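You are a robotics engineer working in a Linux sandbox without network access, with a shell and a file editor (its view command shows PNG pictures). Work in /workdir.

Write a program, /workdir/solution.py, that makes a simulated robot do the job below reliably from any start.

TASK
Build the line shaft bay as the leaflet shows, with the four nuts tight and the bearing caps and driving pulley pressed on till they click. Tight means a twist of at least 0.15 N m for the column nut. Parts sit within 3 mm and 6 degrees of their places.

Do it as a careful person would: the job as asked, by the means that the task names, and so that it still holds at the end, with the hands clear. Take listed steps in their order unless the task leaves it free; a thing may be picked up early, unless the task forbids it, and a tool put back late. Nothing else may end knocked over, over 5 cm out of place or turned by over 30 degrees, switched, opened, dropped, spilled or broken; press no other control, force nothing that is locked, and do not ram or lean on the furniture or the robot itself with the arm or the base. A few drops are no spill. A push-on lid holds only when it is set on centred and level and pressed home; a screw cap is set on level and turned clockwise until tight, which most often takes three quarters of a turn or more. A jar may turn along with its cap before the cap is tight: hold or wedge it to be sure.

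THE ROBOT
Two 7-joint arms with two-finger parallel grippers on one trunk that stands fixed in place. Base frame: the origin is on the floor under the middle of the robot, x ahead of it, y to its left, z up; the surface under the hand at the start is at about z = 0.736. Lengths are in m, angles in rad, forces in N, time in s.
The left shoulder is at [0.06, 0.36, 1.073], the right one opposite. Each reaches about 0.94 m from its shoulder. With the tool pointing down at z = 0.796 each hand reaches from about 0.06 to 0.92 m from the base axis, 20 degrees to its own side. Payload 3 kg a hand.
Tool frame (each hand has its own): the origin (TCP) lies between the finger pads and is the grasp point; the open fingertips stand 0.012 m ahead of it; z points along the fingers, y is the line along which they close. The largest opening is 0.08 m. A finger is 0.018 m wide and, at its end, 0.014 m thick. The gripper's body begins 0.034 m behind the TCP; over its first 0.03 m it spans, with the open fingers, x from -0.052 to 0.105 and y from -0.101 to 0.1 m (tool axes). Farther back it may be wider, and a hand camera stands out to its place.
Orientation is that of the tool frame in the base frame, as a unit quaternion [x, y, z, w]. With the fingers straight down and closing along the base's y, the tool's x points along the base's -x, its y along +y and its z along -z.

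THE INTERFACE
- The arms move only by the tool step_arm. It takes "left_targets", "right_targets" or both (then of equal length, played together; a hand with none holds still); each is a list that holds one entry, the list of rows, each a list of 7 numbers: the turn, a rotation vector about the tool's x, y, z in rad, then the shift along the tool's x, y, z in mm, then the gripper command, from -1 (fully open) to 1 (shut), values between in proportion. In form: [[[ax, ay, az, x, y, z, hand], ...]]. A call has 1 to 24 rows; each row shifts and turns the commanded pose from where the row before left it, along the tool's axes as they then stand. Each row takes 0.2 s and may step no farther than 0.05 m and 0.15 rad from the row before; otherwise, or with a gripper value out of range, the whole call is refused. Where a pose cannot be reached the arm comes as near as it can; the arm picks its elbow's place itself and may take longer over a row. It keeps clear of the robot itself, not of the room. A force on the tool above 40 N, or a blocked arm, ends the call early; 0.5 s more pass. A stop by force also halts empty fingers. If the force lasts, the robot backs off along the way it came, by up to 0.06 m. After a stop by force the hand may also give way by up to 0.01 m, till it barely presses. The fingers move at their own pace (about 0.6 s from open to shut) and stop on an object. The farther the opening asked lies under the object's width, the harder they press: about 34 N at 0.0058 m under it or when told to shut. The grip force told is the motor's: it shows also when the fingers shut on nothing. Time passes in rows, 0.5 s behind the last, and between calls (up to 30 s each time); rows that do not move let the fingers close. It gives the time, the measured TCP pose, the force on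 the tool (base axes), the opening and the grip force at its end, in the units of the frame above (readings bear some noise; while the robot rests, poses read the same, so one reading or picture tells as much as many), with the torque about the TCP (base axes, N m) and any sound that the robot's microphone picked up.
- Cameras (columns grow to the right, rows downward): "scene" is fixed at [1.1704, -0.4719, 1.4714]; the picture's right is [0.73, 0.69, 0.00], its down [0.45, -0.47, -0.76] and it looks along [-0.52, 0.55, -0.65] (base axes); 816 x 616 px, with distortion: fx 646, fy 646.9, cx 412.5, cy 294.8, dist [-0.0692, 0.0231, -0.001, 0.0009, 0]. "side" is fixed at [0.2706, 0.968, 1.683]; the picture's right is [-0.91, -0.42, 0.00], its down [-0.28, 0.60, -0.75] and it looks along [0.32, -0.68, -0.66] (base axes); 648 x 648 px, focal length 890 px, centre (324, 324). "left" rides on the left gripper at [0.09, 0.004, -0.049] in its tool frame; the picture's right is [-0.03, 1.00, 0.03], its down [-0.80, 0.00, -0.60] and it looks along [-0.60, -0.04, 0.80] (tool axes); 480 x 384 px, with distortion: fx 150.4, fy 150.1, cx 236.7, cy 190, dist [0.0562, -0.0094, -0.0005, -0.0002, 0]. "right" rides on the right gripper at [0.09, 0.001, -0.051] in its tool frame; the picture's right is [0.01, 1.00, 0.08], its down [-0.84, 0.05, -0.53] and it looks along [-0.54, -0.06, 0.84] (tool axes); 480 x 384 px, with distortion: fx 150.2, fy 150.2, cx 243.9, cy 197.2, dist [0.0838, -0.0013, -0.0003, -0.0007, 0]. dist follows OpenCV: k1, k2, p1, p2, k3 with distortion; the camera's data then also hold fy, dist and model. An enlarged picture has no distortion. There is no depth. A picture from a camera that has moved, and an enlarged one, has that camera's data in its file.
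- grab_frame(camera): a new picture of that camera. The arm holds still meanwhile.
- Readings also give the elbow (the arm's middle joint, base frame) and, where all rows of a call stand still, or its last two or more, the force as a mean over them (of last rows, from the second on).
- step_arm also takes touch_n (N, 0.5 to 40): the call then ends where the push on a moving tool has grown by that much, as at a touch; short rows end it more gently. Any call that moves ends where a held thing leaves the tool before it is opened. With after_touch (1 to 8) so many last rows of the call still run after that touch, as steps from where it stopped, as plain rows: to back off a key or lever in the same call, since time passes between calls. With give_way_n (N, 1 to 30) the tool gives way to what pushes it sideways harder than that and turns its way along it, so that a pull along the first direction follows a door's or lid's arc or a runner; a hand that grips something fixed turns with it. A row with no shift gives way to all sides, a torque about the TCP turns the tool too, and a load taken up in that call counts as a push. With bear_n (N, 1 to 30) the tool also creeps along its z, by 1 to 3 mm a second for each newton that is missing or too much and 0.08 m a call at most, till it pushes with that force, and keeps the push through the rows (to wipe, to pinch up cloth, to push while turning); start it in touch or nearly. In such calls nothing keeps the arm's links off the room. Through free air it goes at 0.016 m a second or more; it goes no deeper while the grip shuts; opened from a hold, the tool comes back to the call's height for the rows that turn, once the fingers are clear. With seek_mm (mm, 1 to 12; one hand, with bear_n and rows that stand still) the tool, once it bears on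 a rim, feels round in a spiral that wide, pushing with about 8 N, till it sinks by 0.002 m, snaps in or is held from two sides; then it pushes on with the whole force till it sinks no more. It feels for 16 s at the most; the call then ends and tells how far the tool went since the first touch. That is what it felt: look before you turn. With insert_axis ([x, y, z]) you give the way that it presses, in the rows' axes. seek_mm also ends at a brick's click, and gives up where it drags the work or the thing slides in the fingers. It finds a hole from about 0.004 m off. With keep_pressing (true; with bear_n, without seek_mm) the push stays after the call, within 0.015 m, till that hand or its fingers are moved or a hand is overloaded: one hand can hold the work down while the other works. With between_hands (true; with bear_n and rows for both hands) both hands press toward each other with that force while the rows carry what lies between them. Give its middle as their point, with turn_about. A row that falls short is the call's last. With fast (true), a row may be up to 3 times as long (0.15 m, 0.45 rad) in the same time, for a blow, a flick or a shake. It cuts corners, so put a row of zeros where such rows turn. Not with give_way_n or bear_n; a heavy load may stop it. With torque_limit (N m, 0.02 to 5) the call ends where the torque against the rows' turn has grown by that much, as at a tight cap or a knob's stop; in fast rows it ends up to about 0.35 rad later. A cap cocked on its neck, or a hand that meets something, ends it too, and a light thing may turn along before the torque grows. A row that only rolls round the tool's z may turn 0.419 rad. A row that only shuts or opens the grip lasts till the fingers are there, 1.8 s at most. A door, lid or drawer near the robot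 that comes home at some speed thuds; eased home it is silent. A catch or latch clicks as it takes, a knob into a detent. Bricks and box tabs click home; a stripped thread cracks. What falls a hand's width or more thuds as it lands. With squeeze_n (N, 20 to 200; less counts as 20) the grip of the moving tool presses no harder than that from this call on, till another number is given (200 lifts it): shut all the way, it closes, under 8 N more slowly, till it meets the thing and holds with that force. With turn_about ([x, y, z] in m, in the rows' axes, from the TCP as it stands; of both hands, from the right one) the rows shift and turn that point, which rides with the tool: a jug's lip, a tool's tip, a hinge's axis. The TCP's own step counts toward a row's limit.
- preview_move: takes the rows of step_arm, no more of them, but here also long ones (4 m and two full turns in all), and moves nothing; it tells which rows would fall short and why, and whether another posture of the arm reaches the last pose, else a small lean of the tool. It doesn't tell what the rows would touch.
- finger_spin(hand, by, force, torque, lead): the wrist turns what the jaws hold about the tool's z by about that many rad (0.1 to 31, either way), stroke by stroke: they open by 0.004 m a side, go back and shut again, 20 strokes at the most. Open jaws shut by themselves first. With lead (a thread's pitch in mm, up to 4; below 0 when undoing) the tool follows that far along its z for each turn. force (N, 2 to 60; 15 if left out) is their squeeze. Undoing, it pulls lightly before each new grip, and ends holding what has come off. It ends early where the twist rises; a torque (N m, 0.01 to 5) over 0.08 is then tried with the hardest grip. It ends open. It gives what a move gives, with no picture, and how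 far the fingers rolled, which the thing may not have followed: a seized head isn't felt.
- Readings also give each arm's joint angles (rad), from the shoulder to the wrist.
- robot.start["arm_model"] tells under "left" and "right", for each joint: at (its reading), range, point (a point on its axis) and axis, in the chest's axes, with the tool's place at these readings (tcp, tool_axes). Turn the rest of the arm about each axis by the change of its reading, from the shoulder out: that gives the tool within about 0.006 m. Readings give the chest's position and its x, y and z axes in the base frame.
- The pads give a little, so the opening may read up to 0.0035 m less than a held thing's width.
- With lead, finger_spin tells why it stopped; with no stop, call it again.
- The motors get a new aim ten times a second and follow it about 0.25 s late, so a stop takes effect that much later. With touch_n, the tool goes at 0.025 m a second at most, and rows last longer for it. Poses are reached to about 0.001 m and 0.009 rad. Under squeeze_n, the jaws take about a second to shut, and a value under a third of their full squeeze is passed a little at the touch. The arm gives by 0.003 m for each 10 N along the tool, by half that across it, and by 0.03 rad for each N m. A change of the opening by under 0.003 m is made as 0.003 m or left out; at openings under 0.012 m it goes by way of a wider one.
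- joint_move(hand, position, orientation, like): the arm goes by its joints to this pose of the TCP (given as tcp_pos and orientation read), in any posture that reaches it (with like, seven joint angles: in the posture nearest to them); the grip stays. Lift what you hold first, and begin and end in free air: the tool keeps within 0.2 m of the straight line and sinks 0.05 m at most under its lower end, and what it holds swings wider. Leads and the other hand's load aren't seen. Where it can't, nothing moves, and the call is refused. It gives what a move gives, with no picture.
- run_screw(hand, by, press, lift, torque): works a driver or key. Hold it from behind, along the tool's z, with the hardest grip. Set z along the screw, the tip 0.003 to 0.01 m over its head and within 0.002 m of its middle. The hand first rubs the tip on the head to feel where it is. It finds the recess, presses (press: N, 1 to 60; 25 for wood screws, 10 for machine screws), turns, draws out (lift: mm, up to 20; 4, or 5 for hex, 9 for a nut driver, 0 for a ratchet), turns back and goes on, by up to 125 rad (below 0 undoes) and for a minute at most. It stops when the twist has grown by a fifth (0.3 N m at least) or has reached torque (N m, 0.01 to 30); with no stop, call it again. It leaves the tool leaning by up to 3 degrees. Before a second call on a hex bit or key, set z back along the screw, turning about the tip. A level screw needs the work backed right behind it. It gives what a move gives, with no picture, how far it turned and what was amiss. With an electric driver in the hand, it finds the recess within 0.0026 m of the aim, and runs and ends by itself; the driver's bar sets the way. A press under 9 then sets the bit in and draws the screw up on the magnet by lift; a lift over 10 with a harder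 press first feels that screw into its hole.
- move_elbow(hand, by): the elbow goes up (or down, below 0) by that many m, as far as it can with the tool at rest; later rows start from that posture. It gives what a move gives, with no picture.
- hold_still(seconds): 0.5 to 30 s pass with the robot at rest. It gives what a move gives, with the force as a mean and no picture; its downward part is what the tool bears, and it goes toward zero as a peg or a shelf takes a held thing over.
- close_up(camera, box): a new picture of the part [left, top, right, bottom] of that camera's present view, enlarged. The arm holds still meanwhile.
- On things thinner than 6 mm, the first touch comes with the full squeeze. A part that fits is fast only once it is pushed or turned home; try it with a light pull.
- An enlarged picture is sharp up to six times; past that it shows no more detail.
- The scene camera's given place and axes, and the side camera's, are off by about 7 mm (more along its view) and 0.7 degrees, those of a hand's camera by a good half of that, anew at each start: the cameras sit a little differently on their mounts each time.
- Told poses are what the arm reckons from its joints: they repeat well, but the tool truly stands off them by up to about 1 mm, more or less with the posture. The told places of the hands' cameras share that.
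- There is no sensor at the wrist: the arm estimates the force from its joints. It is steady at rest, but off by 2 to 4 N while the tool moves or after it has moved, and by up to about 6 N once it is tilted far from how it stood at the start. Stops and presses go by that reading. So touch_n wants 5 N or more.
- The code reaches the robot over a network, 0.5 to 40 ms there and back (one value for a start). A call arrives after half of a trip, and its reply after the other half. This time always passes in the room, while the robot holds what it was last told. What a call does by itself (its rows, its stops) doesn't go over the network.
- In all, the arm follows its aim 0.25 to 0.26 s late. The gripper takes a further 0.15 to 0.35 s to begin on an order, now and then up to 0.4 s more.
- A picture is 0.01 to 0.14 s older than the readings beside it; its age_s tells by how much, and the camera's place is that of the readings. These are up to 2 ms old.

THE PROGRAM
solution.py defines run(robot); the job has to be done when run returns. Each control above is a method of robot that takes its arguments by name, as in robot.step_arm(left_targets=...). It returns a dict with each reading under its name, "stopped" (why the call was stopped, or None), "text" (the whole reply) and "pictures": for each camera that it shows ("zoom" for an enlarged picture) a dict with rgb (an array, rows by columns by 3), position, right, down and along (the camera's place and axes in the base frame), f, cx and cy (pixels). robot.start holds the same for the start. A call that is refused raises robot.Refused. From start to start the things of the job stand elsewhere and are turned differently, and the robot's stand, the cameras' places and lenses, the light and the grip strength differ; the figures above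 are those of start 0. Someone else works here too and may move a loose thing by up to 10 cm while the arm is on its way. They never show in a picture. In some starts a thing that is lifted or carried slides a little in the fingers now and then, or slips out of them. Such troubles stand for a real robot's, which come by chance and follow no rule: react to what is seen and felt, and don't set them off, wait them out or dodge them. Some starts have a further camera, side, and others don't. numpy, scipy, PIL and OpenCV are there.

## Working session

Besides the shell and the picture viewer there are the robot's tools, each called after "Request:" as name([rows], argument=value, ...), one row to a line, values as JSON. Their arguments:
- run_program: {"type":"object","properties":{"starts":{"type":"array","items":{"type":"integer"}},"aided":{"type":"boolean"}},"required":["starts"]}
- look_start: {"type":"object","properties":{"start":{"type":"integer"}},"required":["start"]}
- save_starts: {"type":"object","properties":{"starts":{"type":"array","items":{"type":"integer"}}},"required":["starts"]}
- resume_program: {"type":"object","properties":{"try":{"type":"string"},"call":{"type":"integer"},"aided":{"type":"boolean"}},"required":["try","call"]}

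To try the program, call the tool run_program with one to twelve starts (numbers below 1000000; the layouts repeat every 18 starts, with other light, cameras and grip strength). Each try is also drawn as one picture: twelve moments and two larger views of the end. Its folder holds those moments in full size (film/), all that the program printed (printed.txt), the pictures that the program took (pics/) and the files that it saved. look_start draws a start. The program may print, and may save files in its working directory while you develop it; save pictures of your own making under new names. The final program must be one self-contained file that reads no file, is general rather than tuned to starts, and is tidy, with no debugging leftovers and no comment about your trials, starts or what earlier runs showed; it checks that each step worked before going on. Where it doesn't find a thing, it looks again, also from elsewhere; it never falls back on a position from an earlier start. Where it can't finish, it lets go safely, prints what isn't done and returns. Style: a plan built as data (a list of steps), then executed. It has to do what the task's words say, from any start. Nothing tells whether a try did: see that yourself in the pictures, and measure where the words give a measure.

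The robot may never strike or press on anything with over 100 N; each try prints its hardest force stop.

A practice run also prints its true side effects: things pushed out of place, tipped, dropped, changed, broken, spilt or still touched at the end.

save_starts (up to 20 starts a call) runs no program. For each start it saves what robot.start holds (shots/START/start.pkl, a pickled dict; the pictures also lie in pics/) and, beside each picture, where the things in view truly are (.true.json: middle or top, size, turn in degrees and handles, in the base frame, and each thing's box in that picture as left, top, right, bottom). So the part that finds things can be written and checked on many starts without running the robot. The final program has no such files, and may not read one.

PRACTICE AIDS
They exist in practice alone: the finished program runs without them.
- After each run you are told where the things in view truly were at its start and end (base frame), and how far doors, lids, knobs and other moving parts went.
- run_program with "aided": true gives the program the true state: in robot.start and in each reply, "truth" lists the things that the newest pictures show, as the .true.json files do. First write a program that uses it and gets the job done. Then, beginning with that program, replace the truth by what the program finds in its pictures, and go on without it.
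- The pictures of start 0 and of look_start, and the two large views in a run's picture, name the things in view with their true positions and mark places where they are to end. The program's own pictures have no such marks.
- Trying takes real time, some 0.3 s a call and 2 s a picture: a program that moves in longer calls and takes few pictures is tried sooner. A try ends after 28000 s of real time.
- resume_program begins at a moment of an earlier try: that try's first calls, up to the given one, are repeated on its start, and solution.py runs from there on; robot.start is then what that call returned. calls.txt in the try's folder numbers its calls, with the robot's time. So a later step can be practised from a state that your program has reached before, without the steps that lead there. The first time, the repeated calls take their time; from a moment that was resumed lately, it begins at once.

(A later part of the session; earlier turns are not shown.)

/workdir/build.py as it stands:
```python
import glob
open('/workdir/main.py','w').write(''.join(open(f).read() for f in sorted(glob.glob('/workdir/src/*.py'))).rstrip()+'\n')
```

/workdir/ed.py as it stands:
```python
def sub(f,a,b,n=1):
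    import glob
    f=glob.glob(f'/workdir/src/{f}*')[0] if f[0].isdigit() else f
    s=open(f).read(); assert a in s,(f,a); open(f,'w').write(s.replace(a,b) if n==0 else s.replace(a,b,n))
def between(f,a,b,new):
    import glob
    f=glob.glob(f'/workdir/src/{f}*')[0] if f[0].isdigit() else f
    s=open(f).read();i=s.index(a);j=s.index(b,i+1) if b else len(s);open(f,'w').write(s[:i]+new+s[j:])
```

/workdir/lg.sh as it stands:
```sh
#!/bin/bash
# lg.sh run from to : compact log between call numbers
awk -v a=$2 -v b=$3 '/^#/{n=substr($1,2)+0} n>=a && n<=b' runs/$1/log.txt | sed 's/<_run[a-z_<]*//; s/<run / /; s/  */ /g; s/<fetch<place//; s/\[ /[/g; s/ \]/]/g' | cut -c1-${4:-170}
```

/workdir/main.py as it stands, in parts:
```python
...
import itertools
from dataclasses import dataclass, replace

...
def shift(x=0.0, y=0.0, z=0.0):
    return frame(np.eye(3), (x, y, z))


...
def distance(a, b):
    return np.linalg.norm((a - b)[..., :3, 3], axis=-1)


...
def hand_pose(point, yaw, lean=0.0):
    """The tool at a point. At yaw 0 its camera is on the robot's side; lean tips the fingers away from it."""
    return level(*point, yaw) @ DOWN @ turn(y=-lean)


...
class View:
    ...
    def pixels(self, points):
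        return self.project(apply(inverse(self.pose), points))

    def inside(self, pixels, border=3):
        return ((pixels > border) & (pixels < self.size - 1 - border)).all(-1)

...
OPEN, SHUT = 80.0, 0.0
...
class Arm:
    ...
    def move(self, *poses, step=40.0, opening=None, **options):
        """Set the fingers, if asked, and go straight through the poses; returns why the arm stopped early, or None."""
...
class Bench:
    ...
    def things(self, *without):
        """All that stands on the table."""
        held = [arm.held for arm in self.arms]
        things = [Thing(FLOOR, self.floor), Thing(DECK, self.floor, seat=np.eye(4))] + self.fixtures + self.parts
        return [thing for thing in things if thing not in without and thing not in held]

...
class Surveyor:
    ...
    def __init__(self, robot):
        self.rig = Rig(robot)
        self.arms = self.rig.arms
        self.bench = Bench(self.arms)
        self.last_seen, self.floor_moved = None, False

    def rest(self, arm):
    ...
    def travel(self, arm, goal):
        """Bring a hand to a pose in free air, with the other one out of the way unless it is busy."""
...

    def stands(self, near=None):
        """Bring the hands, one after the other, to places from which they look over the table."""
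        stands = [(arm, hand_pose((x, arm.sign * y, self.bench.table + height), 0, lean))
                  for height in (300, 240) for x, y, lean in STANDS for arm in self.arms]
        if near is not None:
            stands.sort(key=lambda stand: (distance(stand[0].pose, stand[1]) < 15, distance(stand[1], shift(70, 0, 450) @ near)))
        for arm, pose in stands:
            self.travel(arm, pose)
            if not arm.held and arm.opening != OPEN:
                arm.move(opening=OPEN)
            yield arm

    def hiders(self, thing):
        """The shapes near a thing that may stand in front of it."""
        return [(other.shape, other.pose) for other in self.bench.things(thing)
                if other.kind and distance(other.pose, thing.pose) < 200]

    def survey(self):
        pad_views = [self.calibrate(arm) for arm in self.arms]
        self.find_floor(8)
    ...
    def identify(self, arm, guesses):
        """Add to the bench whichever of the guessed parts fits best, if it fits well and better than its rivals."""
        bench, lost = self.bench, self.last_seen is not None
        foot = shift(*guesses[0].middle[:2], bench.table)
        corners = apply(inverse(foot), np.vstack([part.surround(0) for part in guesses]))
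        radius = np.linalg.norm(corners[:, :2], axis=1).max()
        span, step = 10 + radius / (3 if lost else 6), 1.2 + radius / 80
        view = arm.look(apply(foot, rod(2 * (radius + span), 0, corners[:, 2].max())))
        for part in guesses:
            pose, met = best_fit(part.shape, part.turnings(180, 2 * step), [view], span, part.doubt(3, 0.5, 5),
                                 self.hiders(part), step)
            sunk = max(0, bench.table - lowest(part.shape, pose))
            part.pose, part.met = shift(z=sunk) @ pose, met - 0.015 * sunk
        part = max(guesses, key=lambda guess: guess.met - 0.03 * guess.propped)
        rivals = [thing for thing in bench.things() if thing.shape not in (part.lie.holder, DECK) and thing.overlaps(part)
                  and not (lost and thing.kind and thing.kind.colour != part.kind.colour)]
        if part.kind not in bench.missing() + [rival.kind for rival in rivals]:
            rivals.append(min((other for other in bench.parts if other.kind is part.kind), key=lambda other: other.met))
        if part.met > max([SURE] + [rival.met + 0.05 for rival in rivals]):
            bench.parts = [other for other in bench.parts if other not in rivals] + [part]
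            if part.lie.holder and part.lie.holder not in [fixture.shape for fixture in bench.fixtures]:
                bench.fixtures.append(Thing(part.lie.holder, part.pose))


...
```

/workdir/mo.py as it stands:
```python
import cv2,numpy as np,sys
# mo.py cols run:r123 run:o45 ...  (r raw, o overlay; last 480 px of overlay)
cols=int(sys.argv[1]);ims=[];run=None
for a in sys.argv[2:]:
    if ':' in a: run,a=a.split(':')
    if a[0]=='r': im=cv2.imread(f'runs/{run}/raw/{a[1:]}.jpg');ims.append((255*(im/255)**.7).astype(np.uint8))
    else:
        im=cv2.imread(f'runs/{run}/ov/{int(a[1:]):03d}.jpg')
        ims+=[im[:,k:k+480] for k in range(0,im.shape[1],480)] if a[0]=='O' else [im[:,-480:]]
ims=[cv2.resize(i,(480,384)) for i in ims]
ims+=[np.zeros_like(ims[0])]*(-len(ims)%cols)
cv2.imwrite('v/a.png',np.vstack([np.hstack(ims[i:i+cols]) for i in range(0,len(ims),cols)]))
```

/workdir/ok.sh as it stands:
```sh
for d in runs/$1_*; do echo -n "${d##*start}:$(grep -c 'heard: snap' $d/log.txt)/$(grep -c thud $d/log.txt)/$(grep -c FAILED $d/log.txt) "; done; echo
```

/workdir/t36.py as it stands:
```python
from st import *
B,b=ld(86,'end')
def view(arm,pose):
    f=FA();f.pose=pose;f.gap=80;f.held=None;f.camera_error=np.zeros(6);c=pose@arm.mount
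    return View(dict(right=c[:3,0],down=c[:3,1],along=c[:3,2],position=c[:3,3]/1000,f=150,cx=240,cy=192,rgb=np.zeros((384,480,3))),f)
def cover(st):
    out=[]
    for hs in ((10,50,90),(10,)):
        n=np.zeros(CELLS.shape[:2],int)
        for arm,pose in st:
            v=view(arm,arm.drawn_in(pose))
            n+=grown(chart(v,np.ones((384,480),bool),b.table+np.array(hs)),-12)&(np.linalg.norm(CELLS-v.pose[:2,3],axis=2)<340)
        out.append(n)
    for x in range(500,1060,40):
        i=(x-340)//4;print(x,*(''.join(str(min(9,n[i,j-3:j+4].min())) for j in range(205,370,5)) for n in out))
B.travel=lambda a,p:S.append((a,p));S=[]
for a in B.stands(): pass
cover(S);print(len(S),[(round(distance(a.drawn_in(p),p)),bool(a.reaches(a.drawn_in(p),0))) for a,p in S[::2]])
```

Request:
run_program(starts=[100,101,102,103,104,105,106,107])

```text
start 100: the program ran to its end; ended at 1682 s after 1128 calls; force stops 0; side effects: none; picture: runs/046_start100/film.png
truly, at the start (base frame, m): bay floor middle [0.738, -0.098, 0.755], turned -89.0 degrees; bay column middle [0.839, 0.057, 0.807], turned -114.0 degrees; bay column middle [0.803, 0.108, 0.807], turned -116.0 degrees; bay column middle [0.846, -0.269, 0.807], turned -66.0 degrees; bay column middle [0.928, -0.373, 0.807], turned -53.0 degrees; bay girder middle [0.802, 0.229, 0.751], turned -86.0 degrees; shaft bearing middle [0.674, 0.07, 0.755], turned -110.0 degrees; bay girder middle [0.814, 0.361, 0.751], turned -138.0 degrees; shaft bearing middle [0.84, 0.164, 0.755], turned -52.0 degrees; line shaft middle [0.695, -0.36, 0.773], turned 165.0 degrees; column nut middle [0.581, -0.059, 0.748], turned -74.0 degrees; column nut middle [0.579, 0.041, 0.748], turned -130.0 degrees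; column nut middle [0.554, -0.155, 0.748], turned -134.0 degrees; column nut middle [0.565, -0.259, 0.748], turned -74.0 degrees; bearing cap middle [0.756, 0.141, 0.752], turned -96.0 degrees; bearing cap middle [0.648, 0.117, 0.752], turned -87.0 degrees
truly, at the end (base frame, m): bay floor middle [0.738, -0.098, 0.755], turned -89.0 degrees; bay column middle [0.684, -0.174, 0.827], turned -90.0 degrees; bay column middle [0.682, -0.024, 0.827], turned 179.0 degrees; bay column middle [0.792, -0.022, 0.827], turned -90.0 degrees; bay column middle [0.794, -0.172, 0.827], turned -91.0 degrees; bay girder middle [0.737, -0.024, 0.876], turned -88.0 degrees; shaft bearing middle [0.737, -0.023, 0.896], turned -88.0 degrees; bay girder middle [0.74, -0.174, 0.876], turned 92.0 degrees; shaft bearing middle [0.74, -0.174, 0.896], turned -88.0 degrees; line shaft middle [0.738, -0.112, 0.898], turned -179.0 degrees; column nut middle [0.792, -0.022, 0.889], turned -88.0 degrees; column nut middle [0.682, -0.024, 0.889], turned -155.0 degrees; column nut middle [0.794, -0.172, 0.889], turned -164.0 degrees; column nut middle [0.684, -0.174, 0.889], turned -89.0 degrees; bearing cap middle [0.74, -0.174, 0.916], turned 93.0 degrees; bearing cap middle [0.737, -0.023, 0.916], turned -89.0 degrees
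683 left bearing: the bearing slipped out of the fingers
703 left bearing: the bearing slipped out of the fingers
758 left bearing: the bearing slipped out of the fingers
1043 driving pulley: the pulley slipped out of the fingers
calls 1128 real 1804

start 101: the program ran to its end; ended at 2110 s after 1235 calls; force stops 0; side effects: none; picture: runs/046_start101/film.png
truly, at the start (base frame, m): bay floor middle [0.745, -0.092, 0.758], turned -73.0 degrees; bay column middle [0.824, 0.066, 0.81], turned -79.0 degrees; bay column middle [0.833, 0.13, 0.81], turned -97.0 degrees; bay column middle [0.869, -0.349, 0.81], turned -96.0 degrees; bay column middle [0.836, -0.42, 0.81], turned -57.0 degrees; bay girder middle [0.823, 0.187, 0.754], turned -93.0 degrees; shaft bearing middle [0.677, 0.052, 0.757], turned -66.0 degrees; bay girder middle [0.817, 0.3, 0.754], turned -109.0 degrees; shaft bearing middle [0.693, 0.136, 0.757], turned -105.0 degrees; line shaft middle [0.715, -0.445, 0.775], turned 154.0 degrees; column nut middle [0.549, -0.089, 0.751], turned -73.0 degrees; column nut middle [0.574, 0.026, 0.751], turned -64.0 degrees; column nut middle [0.564, -0.201, 0.751], turned -85.0 degrees; column nut middle [0.539, -0.254, 0.751], turned -83.0 degrees; bearing cap middle [0.756, 0.133, 0.755], turned -123.0 degrees; bearing cap middle [0.636, 0.15, 0.755], turned -55.0 degrees
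truly, at the end (base frame, m): bay floor middle [0.745, -0.092, 0.758], turned -73.0 degrees; bay column middle [0.776, -0.004, 0.83], turned -164.0 degrees; bay column middle [0.671, -0.036, 0.83], turned -164.0 degrees; bay column middle [0.714, -0.18, 0.83], turned -75.0 degrees; bay column middle [0.819, -0.148, 0.83], turned -73.0 degrees; bay girder middle [0.767, -0.164, 0.879], turned 108.0 degrees; shaft bearing middle [0.724, -0.02, 0.898], turned -73.0 degrees; bay girder middle [0.724, -0.02, 0.879], turned -72.0 degrees; shaft bearing middle [0.767, -0.165, 0.898], turned -73.0 degrees; line shaft middle [0.749, -0.104, 0.9], turned -163.0 degrees; column nut middle [0.671, -0.036, 0.892], turned -86.0 degrees; column nut middle [0.776, -0.004, 0.892], turned -75.0 degrees; column nut middle [0.819, -0.148, 0.892], turned -98.0 degrees; column nut middle [0.714, -0.18, 0.892], turned -125.0 degrees; bearing cap middle [0.767, -0.165, 0.918], turned 107.0 degrees; bearing cap middle [0.724, -0.02, 0.918], turned -73.0 degrees
755 line shaft: the shaft slipped out of the fingers
786 line shaft: the shaft slipped out of the fingers
983 right cap: the cap slipped out of the fingers
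1011 right cap: the cap slipped out of the fingers
calls 1235 real 2391

start 102: the program ran to its end; ended at 1811 s after 1228 calls; force stops 0; side effects: none; picture: runs/046_start102/film.png
truly, at the start (base frame, m): bay floor middle [0.802, 0.139, 0.764], turned -94.0 degrees; bay column middle [0.793, 0.332, 0.816], turned -47.0 degrees; bay column middle [0.788, 0.447, 0.816], turned -79.0 degrees; bay column middle [0.869, -0.055, 0.816], turned -80.0 degrees; bay column middle [0.935, -0.113, 0.816], turned -101.0 degrees; bay girder middle [0.7, 0.475, 0.761], turned -62.0 degrees; shaft bearing middle [0.627, 0.359, 0.764], turned -71.0 degrees; bay girder middle [0.58, 0.614, 0.761], turned -86.0 degrees; shaft bearing middle [0.575, 0.282, 0.764], turned 101.0 degrees; line shaft middle [0.811, -0.175, 0.782], turned -173.0 degrees; column nut middle [0.657, 0.158, 0.757], turned -63.0 degrees; column nut middle [0.6, 0.247, 0.757], turned -97.0 degrees; column nut middle [0.567, 0.114, 0.757], turned -110.0 degrees; column nut middle [0.754, -0.031, 0.757], turned -35.0 degrees; bearing cap middle [0.644, 0.198, 0.761], turned -78.0 degrees; bearing cap middle [0.733, 0.399, 0.761], turned 98.0 degrees
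truly, at the end (base frame, m): bay floor middle [0.802, 0.139, 0.764], turned -94.0 degrees; bay column middle [0.862, 0.211, 0.836], turned -4.0 degrees; bay column middle [0.852, 0.061, 0.836], turned -95.0 degrees; bay column middle [0.752, 0.218, 0.836], turned -6.0 degrees; bay column middle [0.742, 0.068, 0.836], turned -96.0 degrees; bay girder middle [0.808, 0.215, 0.886], turned -93.0 degrees; shaft bearing middle [0.808, 0.215, 0.905], turned -93.0 degrees; bay girder middle [0.798, 0.064, 0.886], turned -93.0 degrees; shaft bearing middle [0.797, 0.064, 0.905], turned 87.0 degrees; line shaft middle [0.802, 0.128, 0.907], turned -4.0 degrees; column nut middle [0.862, 0.211, 0.898], turned -66.0 degrees; column nut middle [0.753, 0.219, 0.898], turned -120.0 degrees; column nut middle [0.742, 0.068, 0.898], turned -132.0 degrees; column nut middle [0.852, 0.061, 0.898], turned 53.0 degrees; bearing cap middle [0.808, 0.215, 0.925], turned -93.0 degrees; bearing cap middle [0.797, 0.064, 0.925], turned 86.0 degrees
627 near left nut: the nut slipped out of the fingers
921 left cap: the cap slipped out of the fingers
982 right cap: the cap slipped out of the fingers
1005 right cap: the cap slipped out of the fingers
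calls 1228 real 2060

start 103: the program ran to its end; ended at 1603 s after 1134 calls; force stops 0; side effects: none; picture: runs/046_start103/film.png
truly, at the start (base frame, m): bay floor middle [0.75, -0.132, 0.754], turned -79.0 degrees; bay column middle [0.784, 0.083, 0.805], turned -104.0 degrees; bay column middle [0.917, 0.079, 0.805], turned -88.0 degrees; bay column middle [0.895, -0.272, 0.805], turned -71.0 degrees; bay column middle [0.851, -0.385, 0.805], turned -95.0 degrees; bay girder middle [0.709, 0.201, 0.75], turned -101.0 degrees; shaft bearing middle [0.691, 0.09, 0.753], turned -80.0 degrees; bay girder middle [0.664, 0.286, 0.75], turned -84.0 degrees; shaft bearing middle [0.859, 0.199, 0.753], turned -73.0 degrees; line shaft middle [0.672, -0.419, 0.771], turned -170.0 degrees; column nut middle [0.547, -0.09, 0.747], turned -132.0 degrees; column nut middle [0.634, 0.041, 0.747], turned -121.0 degrees; column nut middle [0.588, -0.127, 0.747], turned -116.0 degrees; column nut middle [0.614, -0.217, 0.747], turned -128.0 degrees; bearing cap middle [0.562, -0.014, 0.75], turned -99.0 degrees; bearing cap middle [0.571, 0.103, 0.75], turned -91.0 degrees
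truly, at the end (base frame, m): bay floor middle [0.75, -0.132, 0.754], turned -79.0 degrees; bay column middle [0.682, -0.068, 0.825], turned -170.0 degrees; bay column middle [0.71, -0.216, 0.825], turned -81.0 degrees; bay column middle [0.818, -0.195, 0.825], turned -80.0 degrees; bay column middle [0.79, -0.048, 0.825], turned -80.0 degrees; bay girder middle [0.736, -0.058, 0.875], turned -78.0 degrees; shaft bearing middle [0.736, -0.058, 0.894], turned -78.0 degrees; bay girder middle [0.764, -0.206, 0.875], turned -79.0 degrees; shaft bearing middle [0.764, -0.206, 0.894], turned -79.0 degrees; line shaft middle [0.753, -0.145, 0.896], turned -169.0 degrees; column nut middle [0.71, -0.216, 0.887], turned -168.0 degrees; column nut middle [0.79, -0.048, 0.887], turned -175.0 degrees; column nut middle [0.682, -0.068, 0.887], turned -133.0 degrees; column nut middle [0.818, -0.195, 0.887], turned -150.0 degrees; bearing cap middle [0.764, -0.206, 0.914], turned -78.0 degrees; bearing cap middle [0.736, -0.058, 0.914], turned -79.0 degrees
311 right girder: the girder slipped out of the fingers
745 right bearing: the bearing slipped out of the fingers
776 right bearing: the bearing slipped out of the fingers
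807 right bearing: the bearing slipped out of the fingers
calls 1134 real 1759

start 104: the program ran to its end; ended at 1688 s after 1169 calls; force stops 0; side effects: none; picture: runs/046_start104/film.png
truly, at the start (base frame, m): bay floor middle [0.759, -0.131, 0.756], turned -94.0 degrees; bay column middle [0.888, 0.051, 0.808], turned -119.0 degrees; bay column middle [0.932, 0.147, 0.808], turned -147.0 degrees; bay column middle [0.842, -0.383, 0.808], turned -73.0 degrees; bay column middle [0.866, -0.465, 0.808], turned -59.0 degrees; bay girder middle [0.731, 0.226, 0.752], turned -99.0 degrees; shaft bearing middle [0.632, 0.055, 0.755], turned 89.0 degrees; bay girder middle [0.815, 0.31, 0.752], turned -75.0 degrees; shaft bearing middle [0.62, 0.108, 0.755], turned -100.0 degrees; line shaft middle [0.692, -0.404, 0.774], turned 146.0 degrees; column nut middle [0.596, -0.03, 0.749], turned -113.0 degrees; column nut middle [0.597, -0.098, 0.749], turned -96.0 degrees; column nut middle [0.602, -0.175, 0.749], turned -61.0 degrees; column nut middle [0.56, -0.181, 0.749], turned -88.0 degrees; bearing cap middle [0.832, 0.137, 0.753], turned 112.0 degrees; bearing cap middle [0.787, 0.102, 0.753], turned -81.0 degrees
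truly, at the end (base frame, m): bay floor middle [0.759, -0.131, 0.756], turned -94.0 degrees; bay column middle [0.71, -0.053, 0.828], turned 175.0 degrees; bay column middle [0.699, -0.202, 0.828], turned 174.0 degrees; bay column middle [0.819, -0.06, 0.828], turned -95.0 degrees; bay column middle [0.808, -0.21, 0.828], turned -95.0 degrees; bay girder middle [0.765, -0.057, 0.877], turned -93.0 degrees; shaft bearing middle [0.754, -0.207, 0.896], turned -94.0 degrees; bay girder middle [0.754, -0.207, 0.877], turned 86.0 degrees; shaft bearing middle [0.765, -0.057, 0.896], turned -94.0 degrees; line shaft middle [0.758, -0.144, 0.899], turned 176.0 degrees; column nut middle [0.71, -0.053, 0.89], turned -116.0 degrees; column nut middle [0.819, -0.06, 0.89], turned -130.0 degrees; column nut middle [0.808, -0.21, 0.89], turned -83.0 degrees; column nut middle [0.699, -0.202, 0.89], turned -138.0 degrees; bearing cap middle [0.754, -0.207, 0.916], turned 85.0 degrees; bearing cap middle [0.765, -0.057, 0.916], turned -94.0 degrees
616 near right nut: the nut slipped out of the fingers
709 left bearing: the bearing slipped out of the fingers
766 right bearing: the bearing slipped out of the fingers
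810 right bearing: the bearing slipped out of the fingers
calls 1169 real 1839

start 105: the program ran to its end; ended at 1757 s after 1298 calls; force stops 0; side effects: lb bearing was dropped, not set down; lb pulley was dropped, not set down; picture: runs/046_start105/film.png
truly, at the start (base frame, m): bay floor middle [0.717, -0.124, 0.758], turned -109.0 degrees; bay column middle [0.812, 0.088, 0.81], turned -62.0 degrees; bay column middle [0.907, 0.127, 0.81], turned -136.0 degrees; bay column middle [0.819, -0.327, 0.81], turned -88.0 degrees; bay column middle [0.84, -0.404, 0.81], turned -113.0 degrees; bay girder middle [0.776, 0.18, 0.754], turned -82.0 degrees; shaft bearing middle [0.824, 0.008, 0.757], turned -109.0 degrees; bay girder middle [0.67, 0.295, 0.754], turned -145.0 degrees; shaft bearing middle [0.764, 0.058, 0.757], turned -81.0 degrees; line shaft middle [0.669, -0.456, 0.776], turned 151.0 degrees; column nut middle [0.557, -0.091, 0.751], turned -82.0 degrees; column nut middle [0.686, 0.075, 0.751], turned -117.0 degrees; column nut middle [0.582, -0.057, 0.751], turned -73.0 degrees; column nut middle [0.612, -0.282, 0.751], turned -118.0 degrees; bearing cap middle [0.612, -0.001, 0.755], turned -103.0 degrees; bearing cap middle [0.637, 0.044, 0.755], turned -76.0 degrees
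truly, at the end (base frame, m): bay floor middle [0.717, -0.124, 0.758], turned -109.0 degrees; bay column middle [0.745, -0.213, 0.83], turned -110.0 degrees; bay column middle [0.641, -0.178, 0.83], turned 160.0 degrees; bay column middle [0.793, -0.071, 0.83], turned -19.0 degrees; bay column middle [0.689, -0.036, 0.83], turned -20.0 degrees; bay girder middle [0.741, -0.053, 0.879], turned -108.0 degrees; shaft bearing middle [0.742, -0.053, 0.898], turned -107.0 degrees; bay girder middle [0.693, -0.196, 0.879], turned 72.0 degrees; shaft bearing middle [0.693, -0.196, 0.898], turned 71.0 degrees; line shaft middle [0.714, -0.136, 0.901], turned 161.0 degrees; column nut middle [0.641, -0.178, 0.892], turned -134.0 degrees; column nut middle [0.793, -0.071, 0.892], turned -151.0 degrees; column nut middle [0.689, -0.036, 0.892], turned -92.0 degrees; column nut middle [0.745, -0.213, 0.892], turned 177.0 degrees; bearing cap middle [0.693, -0.196, 0.918], turned -109.0 degrees; bearing cap middle [0.742, -0.053, 0.918], turned -107.0 degrees
715 left bearing: the bearing slipped out of the fingers
1073 driving pulley: the pulley slipped out of the fingers
1097 driving pulley: the pulley slipped out of the fingers
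1119 driving pulley: the pulley slipped out of the fingers
calls 1298 real 1945

start 106: the program ran to its end; ended at 1779 s after 1196 calls; force stops 0; side effects: none; picture: runs/046_start106/film.png
truly, at the start (base frame, m): bay floor middle [0.719, -0.096, 0.764], turned -93.0 degrees; bay column middle [0.861, 0.118, 0.816], turned -135.0 degrees; bay column middle [0.857, 0.185, 0.816], turned -134.0 degrees; bay column middle [0.759, -0.298, 0.816], turned -106.0 degrees; bay column middle [0.891, -0.348, 0.816], turned -110.0 degrees; bay girder middle [0.767, 0.234, 0.76], turned -86.0 degrees; shaft bearing middle [0.695, 0.097, 0.763], turned -72.0 degrees; bay girder middle [0.768, 0.341, 0.76], turned -116.0 degrees; shaft bearing middle [0.573, 0.078, 0.763], turned 75.0 degrees; line shaft middle [0.699, -0.441, 0.781], turned 141.0 degrees; column nut middle [0.562, -0.069, 0.757], turned -131.0 degrees; column nut middle [0.564, 0.018, 0.757], turned -59.0 degrees; column nut middle [0.646, -0.253, 0.757], turned -109.0 degrees; column nut middle [0.586, -0.253, 0.757], turned -110.0 degrees; bearing cap middle [0.632, 0.088, 0.761], turned -82.0 degrees; bearing cap middle [0.679, 0.185, 0.761], turned 113.0 degrees
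truly, at the end (base frame, m): bay floor middle [0.719, -0.096, 0.764], turned -93.0 degrees; bay column middle [0.661, -0.169, 0.836], turned 176.0 degrees; bay column middle [0.668, -0.019, 0.836], turned 176.0 degrees; bay column middle [0.778, -0.024, 0.836], turned -4.0 degrees; bay column middle [0.771, -0.174, 0.836], turned -94.0 degrees; bay girder middle [0.723, -0.022, 0.885], turned -92.0 degrees; shaft bearing middle [0.723, -0.021, 0.904], turned -92.0 degrees; bay girder middle [0.716, -0.172, 0.885], turned 88.0 degrees; shaft bearing middle [0.715, -0.172, 0.904], turned 87.0 degrees; line shaft middle [0.719, -0.108, 0.906], turned 177.0 degrees; column nut middle [0.778, -0.024, 0.898], turned -150.0 degrees; column nut middle [0.668, -0.019, 0.898], turned -64.0 degrees; column nut middle [0.771, -0.174, 0.898], turned 172.0 degrees; column nut middle [0.661, -0.169, 0.898], turned -131.0 degrees; bearing cap middle [0.723, -0.021, 0.924], turned -92.0 degrees; bearing cap middle [0.715, -0.172, 0.924], turned -93.0 degrees
303 right girder: the girder slipped out of the fingers
331 right girder: the girder slipped out of the fingers
350 right girder: the girder is not where it was
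367 right girder: the girder is not where it was
402 right girder: the girder slipped out of the fingers
457 right girder: the girder slipped out of the fingers
calls 1196 real 1975

start 107: the program ran to its end; ended at 717 s after 471 calls; force stops 0; side effects: none; picture: runs/046_start107/film.png
truly, at the start (base frame, m): bay floor middle [0.717, -0.168, 0.752], turned -90.0 degrees; bay column middle [0.808, 0.046, 0.804], turned -91.0 degrees; bay column middle [0.899, -0.025, 0.804], turned -82.0 degrees; bay column middle [0.826, -0.387, 0.804], turned -102.0 degrees; bay column middle [0.887, -0.434, 0.804], turned -69.0 degrees; bay girder middle [0.736, 0.17, 0.748], turned -88.0 degrees; shaft bearing middle [0.747, 0.105, 0.752], turned -126.0 degrees; bay girder middle [0.763, 0.224, 0.748], turned -95.0 degrees; shaft bearing middle [0.565, 0.068, 0.752], turned -71.0 degrees; line shaft middle [0.697, -0.425, 0.77], turned -178.0 degrees; column nut middle [0.584, -0.15, 0.745], turned -63.0 degrees; column nut middle [0.555, -0.027, 0.745], turned -67.0 degrees; column nut middle [0.559, -0.213, 0.745], turned -122.0 degrees; column nut middle [0.527, -0.246, 0.745], turned -74.0 degrees; bearing cap middle [0.696, 0.043, 0.749], turned -72.0 degrees; bearing cap middle [0.625, 0.074, 0.749], turned -123.0 degrees
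truly, at the end (base frame, m): bay floor middle [0.717, -0.168, 0.752], turned -90.0 degrees; bay column middle [0.663, -0.093, 0.824], turned 180.0 degrees; bay column middle [0.662, -0.243, 0.824], turned 0.0 degrees; bay column middle [0.773, -0.093, 0.824], turned 90.0 degrees; bay column middle [0.772, -0.243, 0.824], turned -91.0 degrees; bay girder middle [0.746, 0.036, 0.755], turned -104.0 degrees; shaft bearing middle [0.67, 0.081, 0.752], turned -118.0 degrees; bay girder middle [0.763, 0.224, 0.748], turned -95.0 degrees; shaft bearing middle [0.565, 0.068, 0.752], turned -71.0 degrees; line shaft middle [0.697, -0.425, 0.77], turned -178.0 degrees; column nut middle [0.584, -0.15, 0.745], turned -63.0 degrees; column nut middle [0.555, -0.027, 0.745], turned -67.0 degrees; column nut middle [0.559, -0.213, 0.745], turned -122.0 degrees; column nut middle [0.527, -0.246, 0.745], turned -74.0 degrees; bearing cap middle [0.685, 0.025, 0.749], turned -69.0 degrees; bearing cap middle [0.625, 0.074, 0.749], turned -123.0 degrees
156 far left column: the column slipped out of the fingers
348 left girder: the girder slipped out of the fingers
378 left girder: the girder slipped out of the fingers
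390 left girder: the girder is not where it was
403 left girder: the girder is not where it was
416 left girder: the girder is not where it was
429 left girder: the girder is not where it was
442 left girder: the girder is not where it was
455 left girder: the girder is not where it was
468 left girder: the girder is not where it was
468 FAILED 6
calls 471 real 725
```

```bash
cd /workdir; sh ok.sh 046; ./lg.sh 046_start107 379 403 190 | grep -v "^#\|identify<"; ./lg.sh 046_start106 332 385 190 | grep -v "^#\|identify<"
```

```text
100:3/3/0 101:3/3/0 102:3/3/0 103:3/3/0 104:3/3/0 105:3/3/0 106:3/2/0 107:0/1/1 
 ID [748. 40.] gir0:0.37 gir0:0.56 gir1:0.56 gir1:0.61 gir1:0.57 ADDED
 ID [747. 37.] gir0:0.60 gir0:0.52 gir1:0.41 gir1:0.47 gir1:0.50 
 TAKE girder 1 left w23 cost14 [744. 17. 752.] yaw-15 tilt0 roll12 bend[53. 0.] slack32 -> [600. 168. 752.] yaw-90 tilt0 roll-70 bend[24. 0.] slack221
 fit154 @390 sight<reach<take GIRDER met 0.17 len 375 x [0.27 -0.91 -0.18 0. 0. 0.51]
 fit155 @390 sight<reach<take GIRDER met 0.21 len 368 x [-0.13 -0.11 -0.09 0. 0. -0.33]
!! left girder: the girder is not where it was
 ID [748. 40.] gir0:0.41 gir0:0.55 gir1:0.59 gir1:0.61 gir1:0.34 ADDED
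 ID [748. 38.] gir0:0.56 gir0:0.53 gir1:0.54 gir1:0.53 gir1:0.48 
 TAKE girder 1 left w23 cost14 [745. 17. 752.] yaw-15 tilt0 roll12 bend[53. 0.] slack32 -> [600. 168. 752.] yaw-90 tilt0 roll-70 bend[24. 0.] slack221
 fit170 @403 sight<reach<take GIRDER met 0.20 len 364 x [-0.11 0.04 -0.33 0. 0. 0.58]
!! left girder: the girder is not where it was
 ID [767. 341.] gir0:0.56 gir0:0.54 gir1:0.38 gir1:0.41 gir1:0.46 ADDED
 ID [837. 513.] gir0:0.13 gir0:0.12 gir1:0.27 gir1:0.27 gir1:0.28 
 ID [1067. 315.] gir0:0.14 gir0:0.15 gir1:0.18 gir1:0.28 gir1:0.24 
 ID [994. 530.] gir0:0.25 gir0:0.26 gir1:0.22 gir1:0.40 gir1:0.43 
 ID [803. 538.] gir0:0.26 gir0:0.26 gir1:0.30 gir1:0.30 gir1:0.30 
 TAKE girder 0 left w24 cost83 [767. 341. 766.] yaw-20 tilt20 roll-16 bend[76. 6.] slack22 -> [716. -171. 890.] yaw177 tilt20 roll-141 bend[49. 12.] slack16
 fit156 @347 sight<reach<take GIRDER met 0.56 len 381 x [-0.9 0.02 -1.27 0. 0. 0.49]
 fit157 @350 sight<reach<take GIRDER met 0.16 len 629 x [-0.71 0.34 -0.13 0. 0. -0.12]
!! right girder: the girder is not where it was
 ID [842. 387.] gir0:0.48 gir0:0.68 gir1:0.27 gir1:0.47 gir1:0.49 ADDED
 ID [898. 456.] gir0:0.09 gir0:0.12 gir1:0.13 gir1:0.27 gir1:0.29 
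 ID [1067. 316.] gir0:0.15 gir0:0.19 gir1:0.17 gir1:0.28 gir1:0.24 
 ID [946. 533.] gir0:0.26 gir0:0.28 gir1:0.23 gir1:0.41 gir1:0.40 
 ID [1000. 530.] gir0:0.25 gir0:0.26 gir1:0.24 gir1:0.39 gir1:0.42 
 ID [802. 539.] gir0:0.26 gir0:0.26 gir1:0.29 gir1:0.29 gir1:0.30 
 TAKE girder 0 left w24 cost25 [840. 385. 775.] yaw-22 tilt11 roll-24 bend[38. 2.] slack54 -> [564. 172. 763.] yaw-90 tilt0 roll-70 bend[21. 0.] slack258
 fit167 @367 sight<reach<take GIRDER met 0.31 len 381 x [-0.65 0.98 -1.68 -2.88 0.3 -1.17]
 fit168 @367 sight<reach<take GIRDER met 0.37 len 381 x [-0.08 1.16 -2.7 -3.32 0.98 -1.51]
 fit169 @367 sight<reach<take GIRDER met 0.37 len 381 x [-0.07 1.16 -2.93 -4.44 1.66 -0.63]
!! right girder: the girder is not where it was
 ID [850. 411.] gir0:0.28 gir0:0.29 gir1:0.20 gir1:0.23 gir1:0.22 
 ID [1068. 314.] gir0:0.15 gir0:0.19 gir1:0.16 gir1:0.20 gir1:0.28 
 ID [996. 530.] gir0:0.25 gir0:0.25 gir1:0.23 gir1:0.40 gir1:0.42 
 ID [805. 538.] gir0:0.26 gir0:0.28 gir1:0.30 gir1:0.29 gir1:0.35 
 ID [841. 385.] gir0:0.65 gir0:0.67 gir1:0.38 gir1:0.57 gir1:0.45 ADDED
 ID [975. 188.] gir0:0.33 gir0:0.44 gir1:0.34 gir1:0.56 gir1:0.59 
 ID [1069. 313.] gir0:0.15 gir0:0.17 gir1:0.18 gir1:0.30 gir1:0.27 
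 ID [941. 540.] gir0:0.43 gir0:0.41 gir1:0.29 gir1:0.36 gir1:0.34 
 ID [818. 545.] gir0:0.37 gir0:0.38 gir1:0.37 gir1:0.41 gir1:0.40 
 TAKE girder 0 left w24 cost30 [841. 385. 765.] yaw-22 tilt10 roll-25 bend[40. 4.] slack48 -> [564. 172. 765.] yaw-90 tilt10 roll-73 bend[16. 10.] slack268
```

```bash
cd /workdir && ls runs/046_start107/raw | grep "^38.*jpg" | tr '\n' ' '; ls runs/046_start106/raw | grep "^3[3-6].*jpg" | tr '\n' ' '; python3 mo.py 3 046_start107:r383 o155 r382 046_start106:o156 o169 r336
```

```text
38.jpg 383.jpg 384.jpg 385.jpg 337.jpg 338.jpg 339.jpg 340.jpg 341.jpg 342.jpg 347.jpg 350.jpg 356.jpg 357.jpg 358.jpg 359.jpg 36.jpg 360.jpg 361.jpg 362.jpg 367.jpg [ WARN:0@0.013] global loadsave.cpp:275 findDecoder imread_('runs/046_start107/raw/382.jpg'): can't open/read file: check file path/integrity
Traceback (most recent call last):
  File "/workdir/mo.py", line 6, in <module>
    if a[0]=='r': im=cv2.imread(f'runs/{run}/raw/{a[1:]}.jpg');ims.append((255*(im/255)**.7).astype(np.uint8))
                                                                                ~~^~~~
TypeError: unsupported operand type(s) for /: 'NoneType' and 'int'
```

View /workdir/v/a.png

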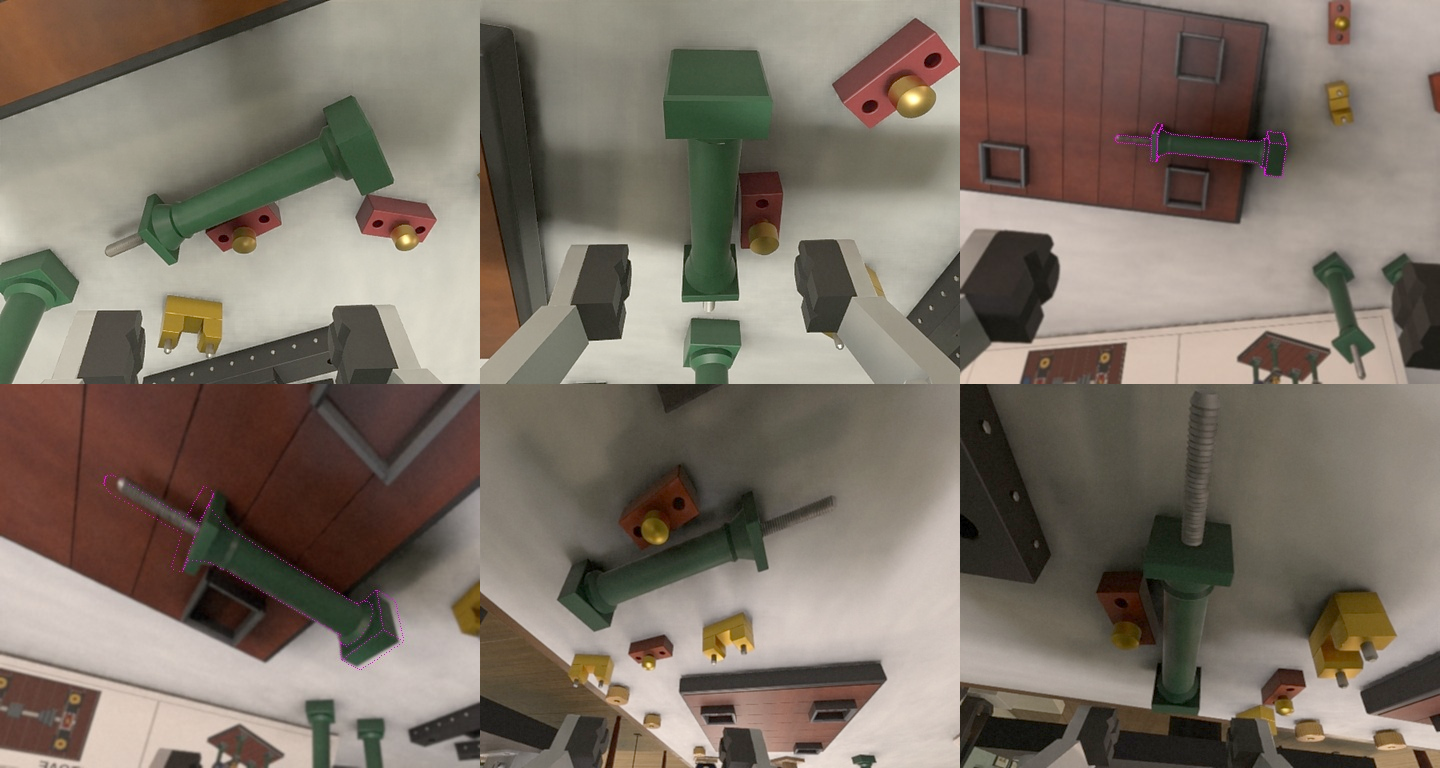

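```bash
cd /workdir && python3 mo.py 3 046_start107:r384 o155 r383 046_start106:o156 o169 r337
```

```text
(no output)
```

View /workdir/v/a.png

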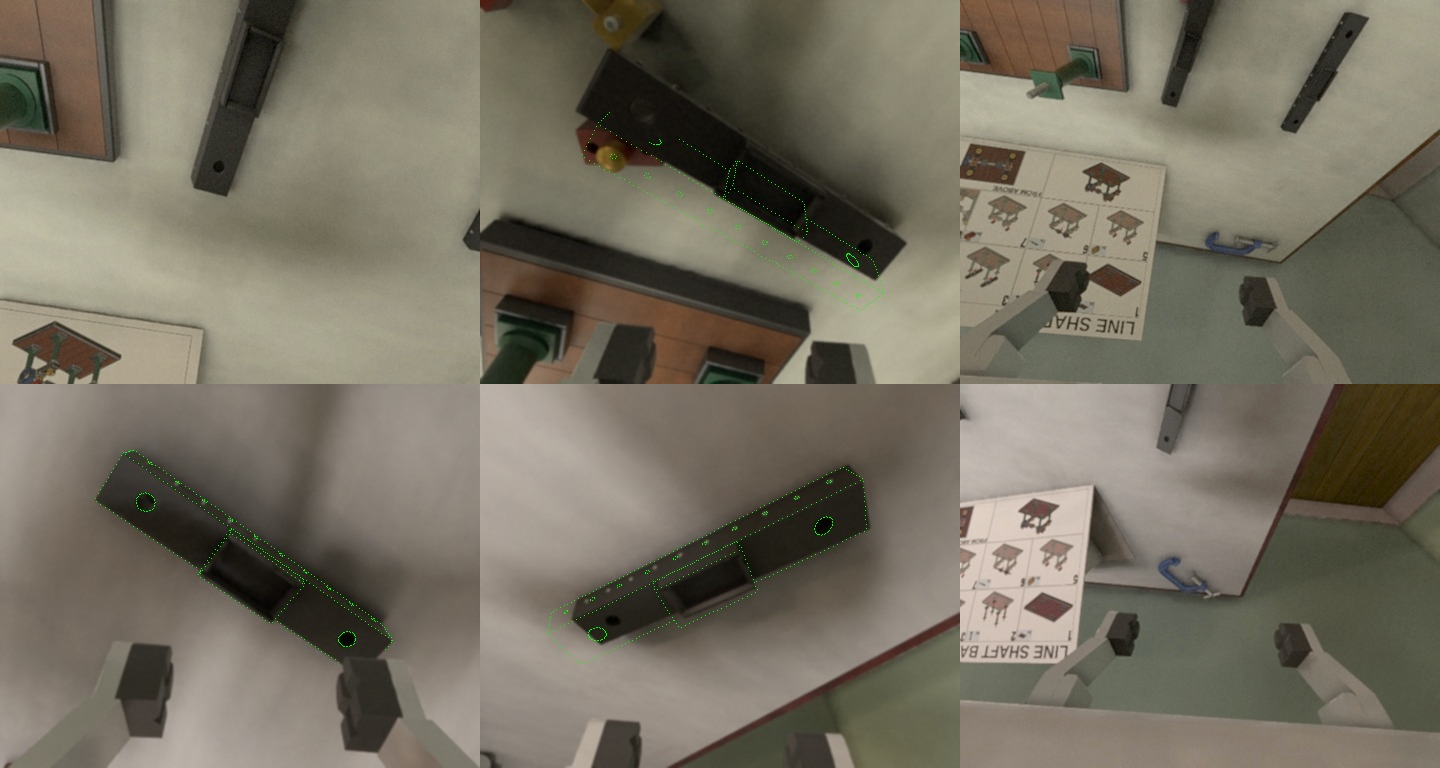

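```bash
cd /workdir && cat > e_.py <<'E'
from ed import *
between('60','    def stands(self, near=None):','    def hiders(','''    def stands(self, near=None):
        """Bring the hands, one after the other, to places from which they look over the table.

        Near the pose of a lost thing, those come first that look that way and have served least for it so far.
        """
        def merit(stand):
            return distance(poses[stand] @ shift(z=260), shift(z=150) @ near) + 80 * self.visits[stand]

        poses = {(arm, x, y, height): hand_pose((x, arm.sign * y, self.bench.table + height), 0, lean)
                 for height in (300, 240) for x, y, lean in STANDS for arm in self.arms}
        for stand in poses if near is None else sorted(poses, key=merit):
            arm = stand[0]
            self.visits[stand] += near is not None
            self.travel(arm, poses[stand])
            if not arm.held and arm.opening != OPEN:
                arm.move(opening=OPEN)
            yield arm

''')
sub('60','''        self.last_seen, self.floor_moved = None, False
''','''        self.last_seen, self.floor_moved, self.visits = None, False, Counter()
''')
sub('60','''        rivals = [thing for thing in bench.things() if thing.shape not in''','''        if not view.inside(view.pixels(part.cloud), -10).all():
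            return
        rivals = [thing for thing in bench.things() if thing.shape not in''')
sub('10','from dataclasses import dataclass, replace','from collections import Counter\nfrom dataclasses import dataclass')
sub('60','def merit(stand)','def drawback(stand)');sub('60','key=merit','key=drawback')
E
python3 e_.py && python3 build.py; grep -n "replace(" main.py; head -30 main.py; python3 t36.py | head -3; sed -i "s/^CH=.*/CH={'girder':.6,'column':.2};LASTSTEP=8;MAXD=4;FORCE=0/" sol_drop.py; cp sol_drop.py solution.py
```

```text
"""Build the line shaft bay as its leaflet shows.

The hand cameras are calibrated against the finger pads and the bay floor. Every part is then found by
fitting a model of its edges to enlarged pictures: on the table, in the fingers and in its place.
PLAN, at the end of the file, lists the steps. Lengths are in mm and angles in degrees throughout.
"""
import contextlib
import copy
import itertools
from collections import Counter
from dataclasses import dataclass

import cv2
import numpy as np
from scipy.spatial import ConvexHull
from scipy.spatial.distance import cdist
from scipy.spatial.transform import Rotation


class Trouble(Exception):
    """A move or a step did not come out as it should."""


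# ---------------------------------------------------------------- poses (4 x 4 matrices)

def frame(axes, origin):
    pose = np.eye(4)
    pose[:3, :3], pose[:3, 3] = axes, origin
    return pose

500 999999999999999999998887777775544 999999999999999999999998888886644
540 999999999999999999999999888777544 999999999999999999999999888888644
580 999999999999999999999999888877744 999999999999999999999999888888844
```

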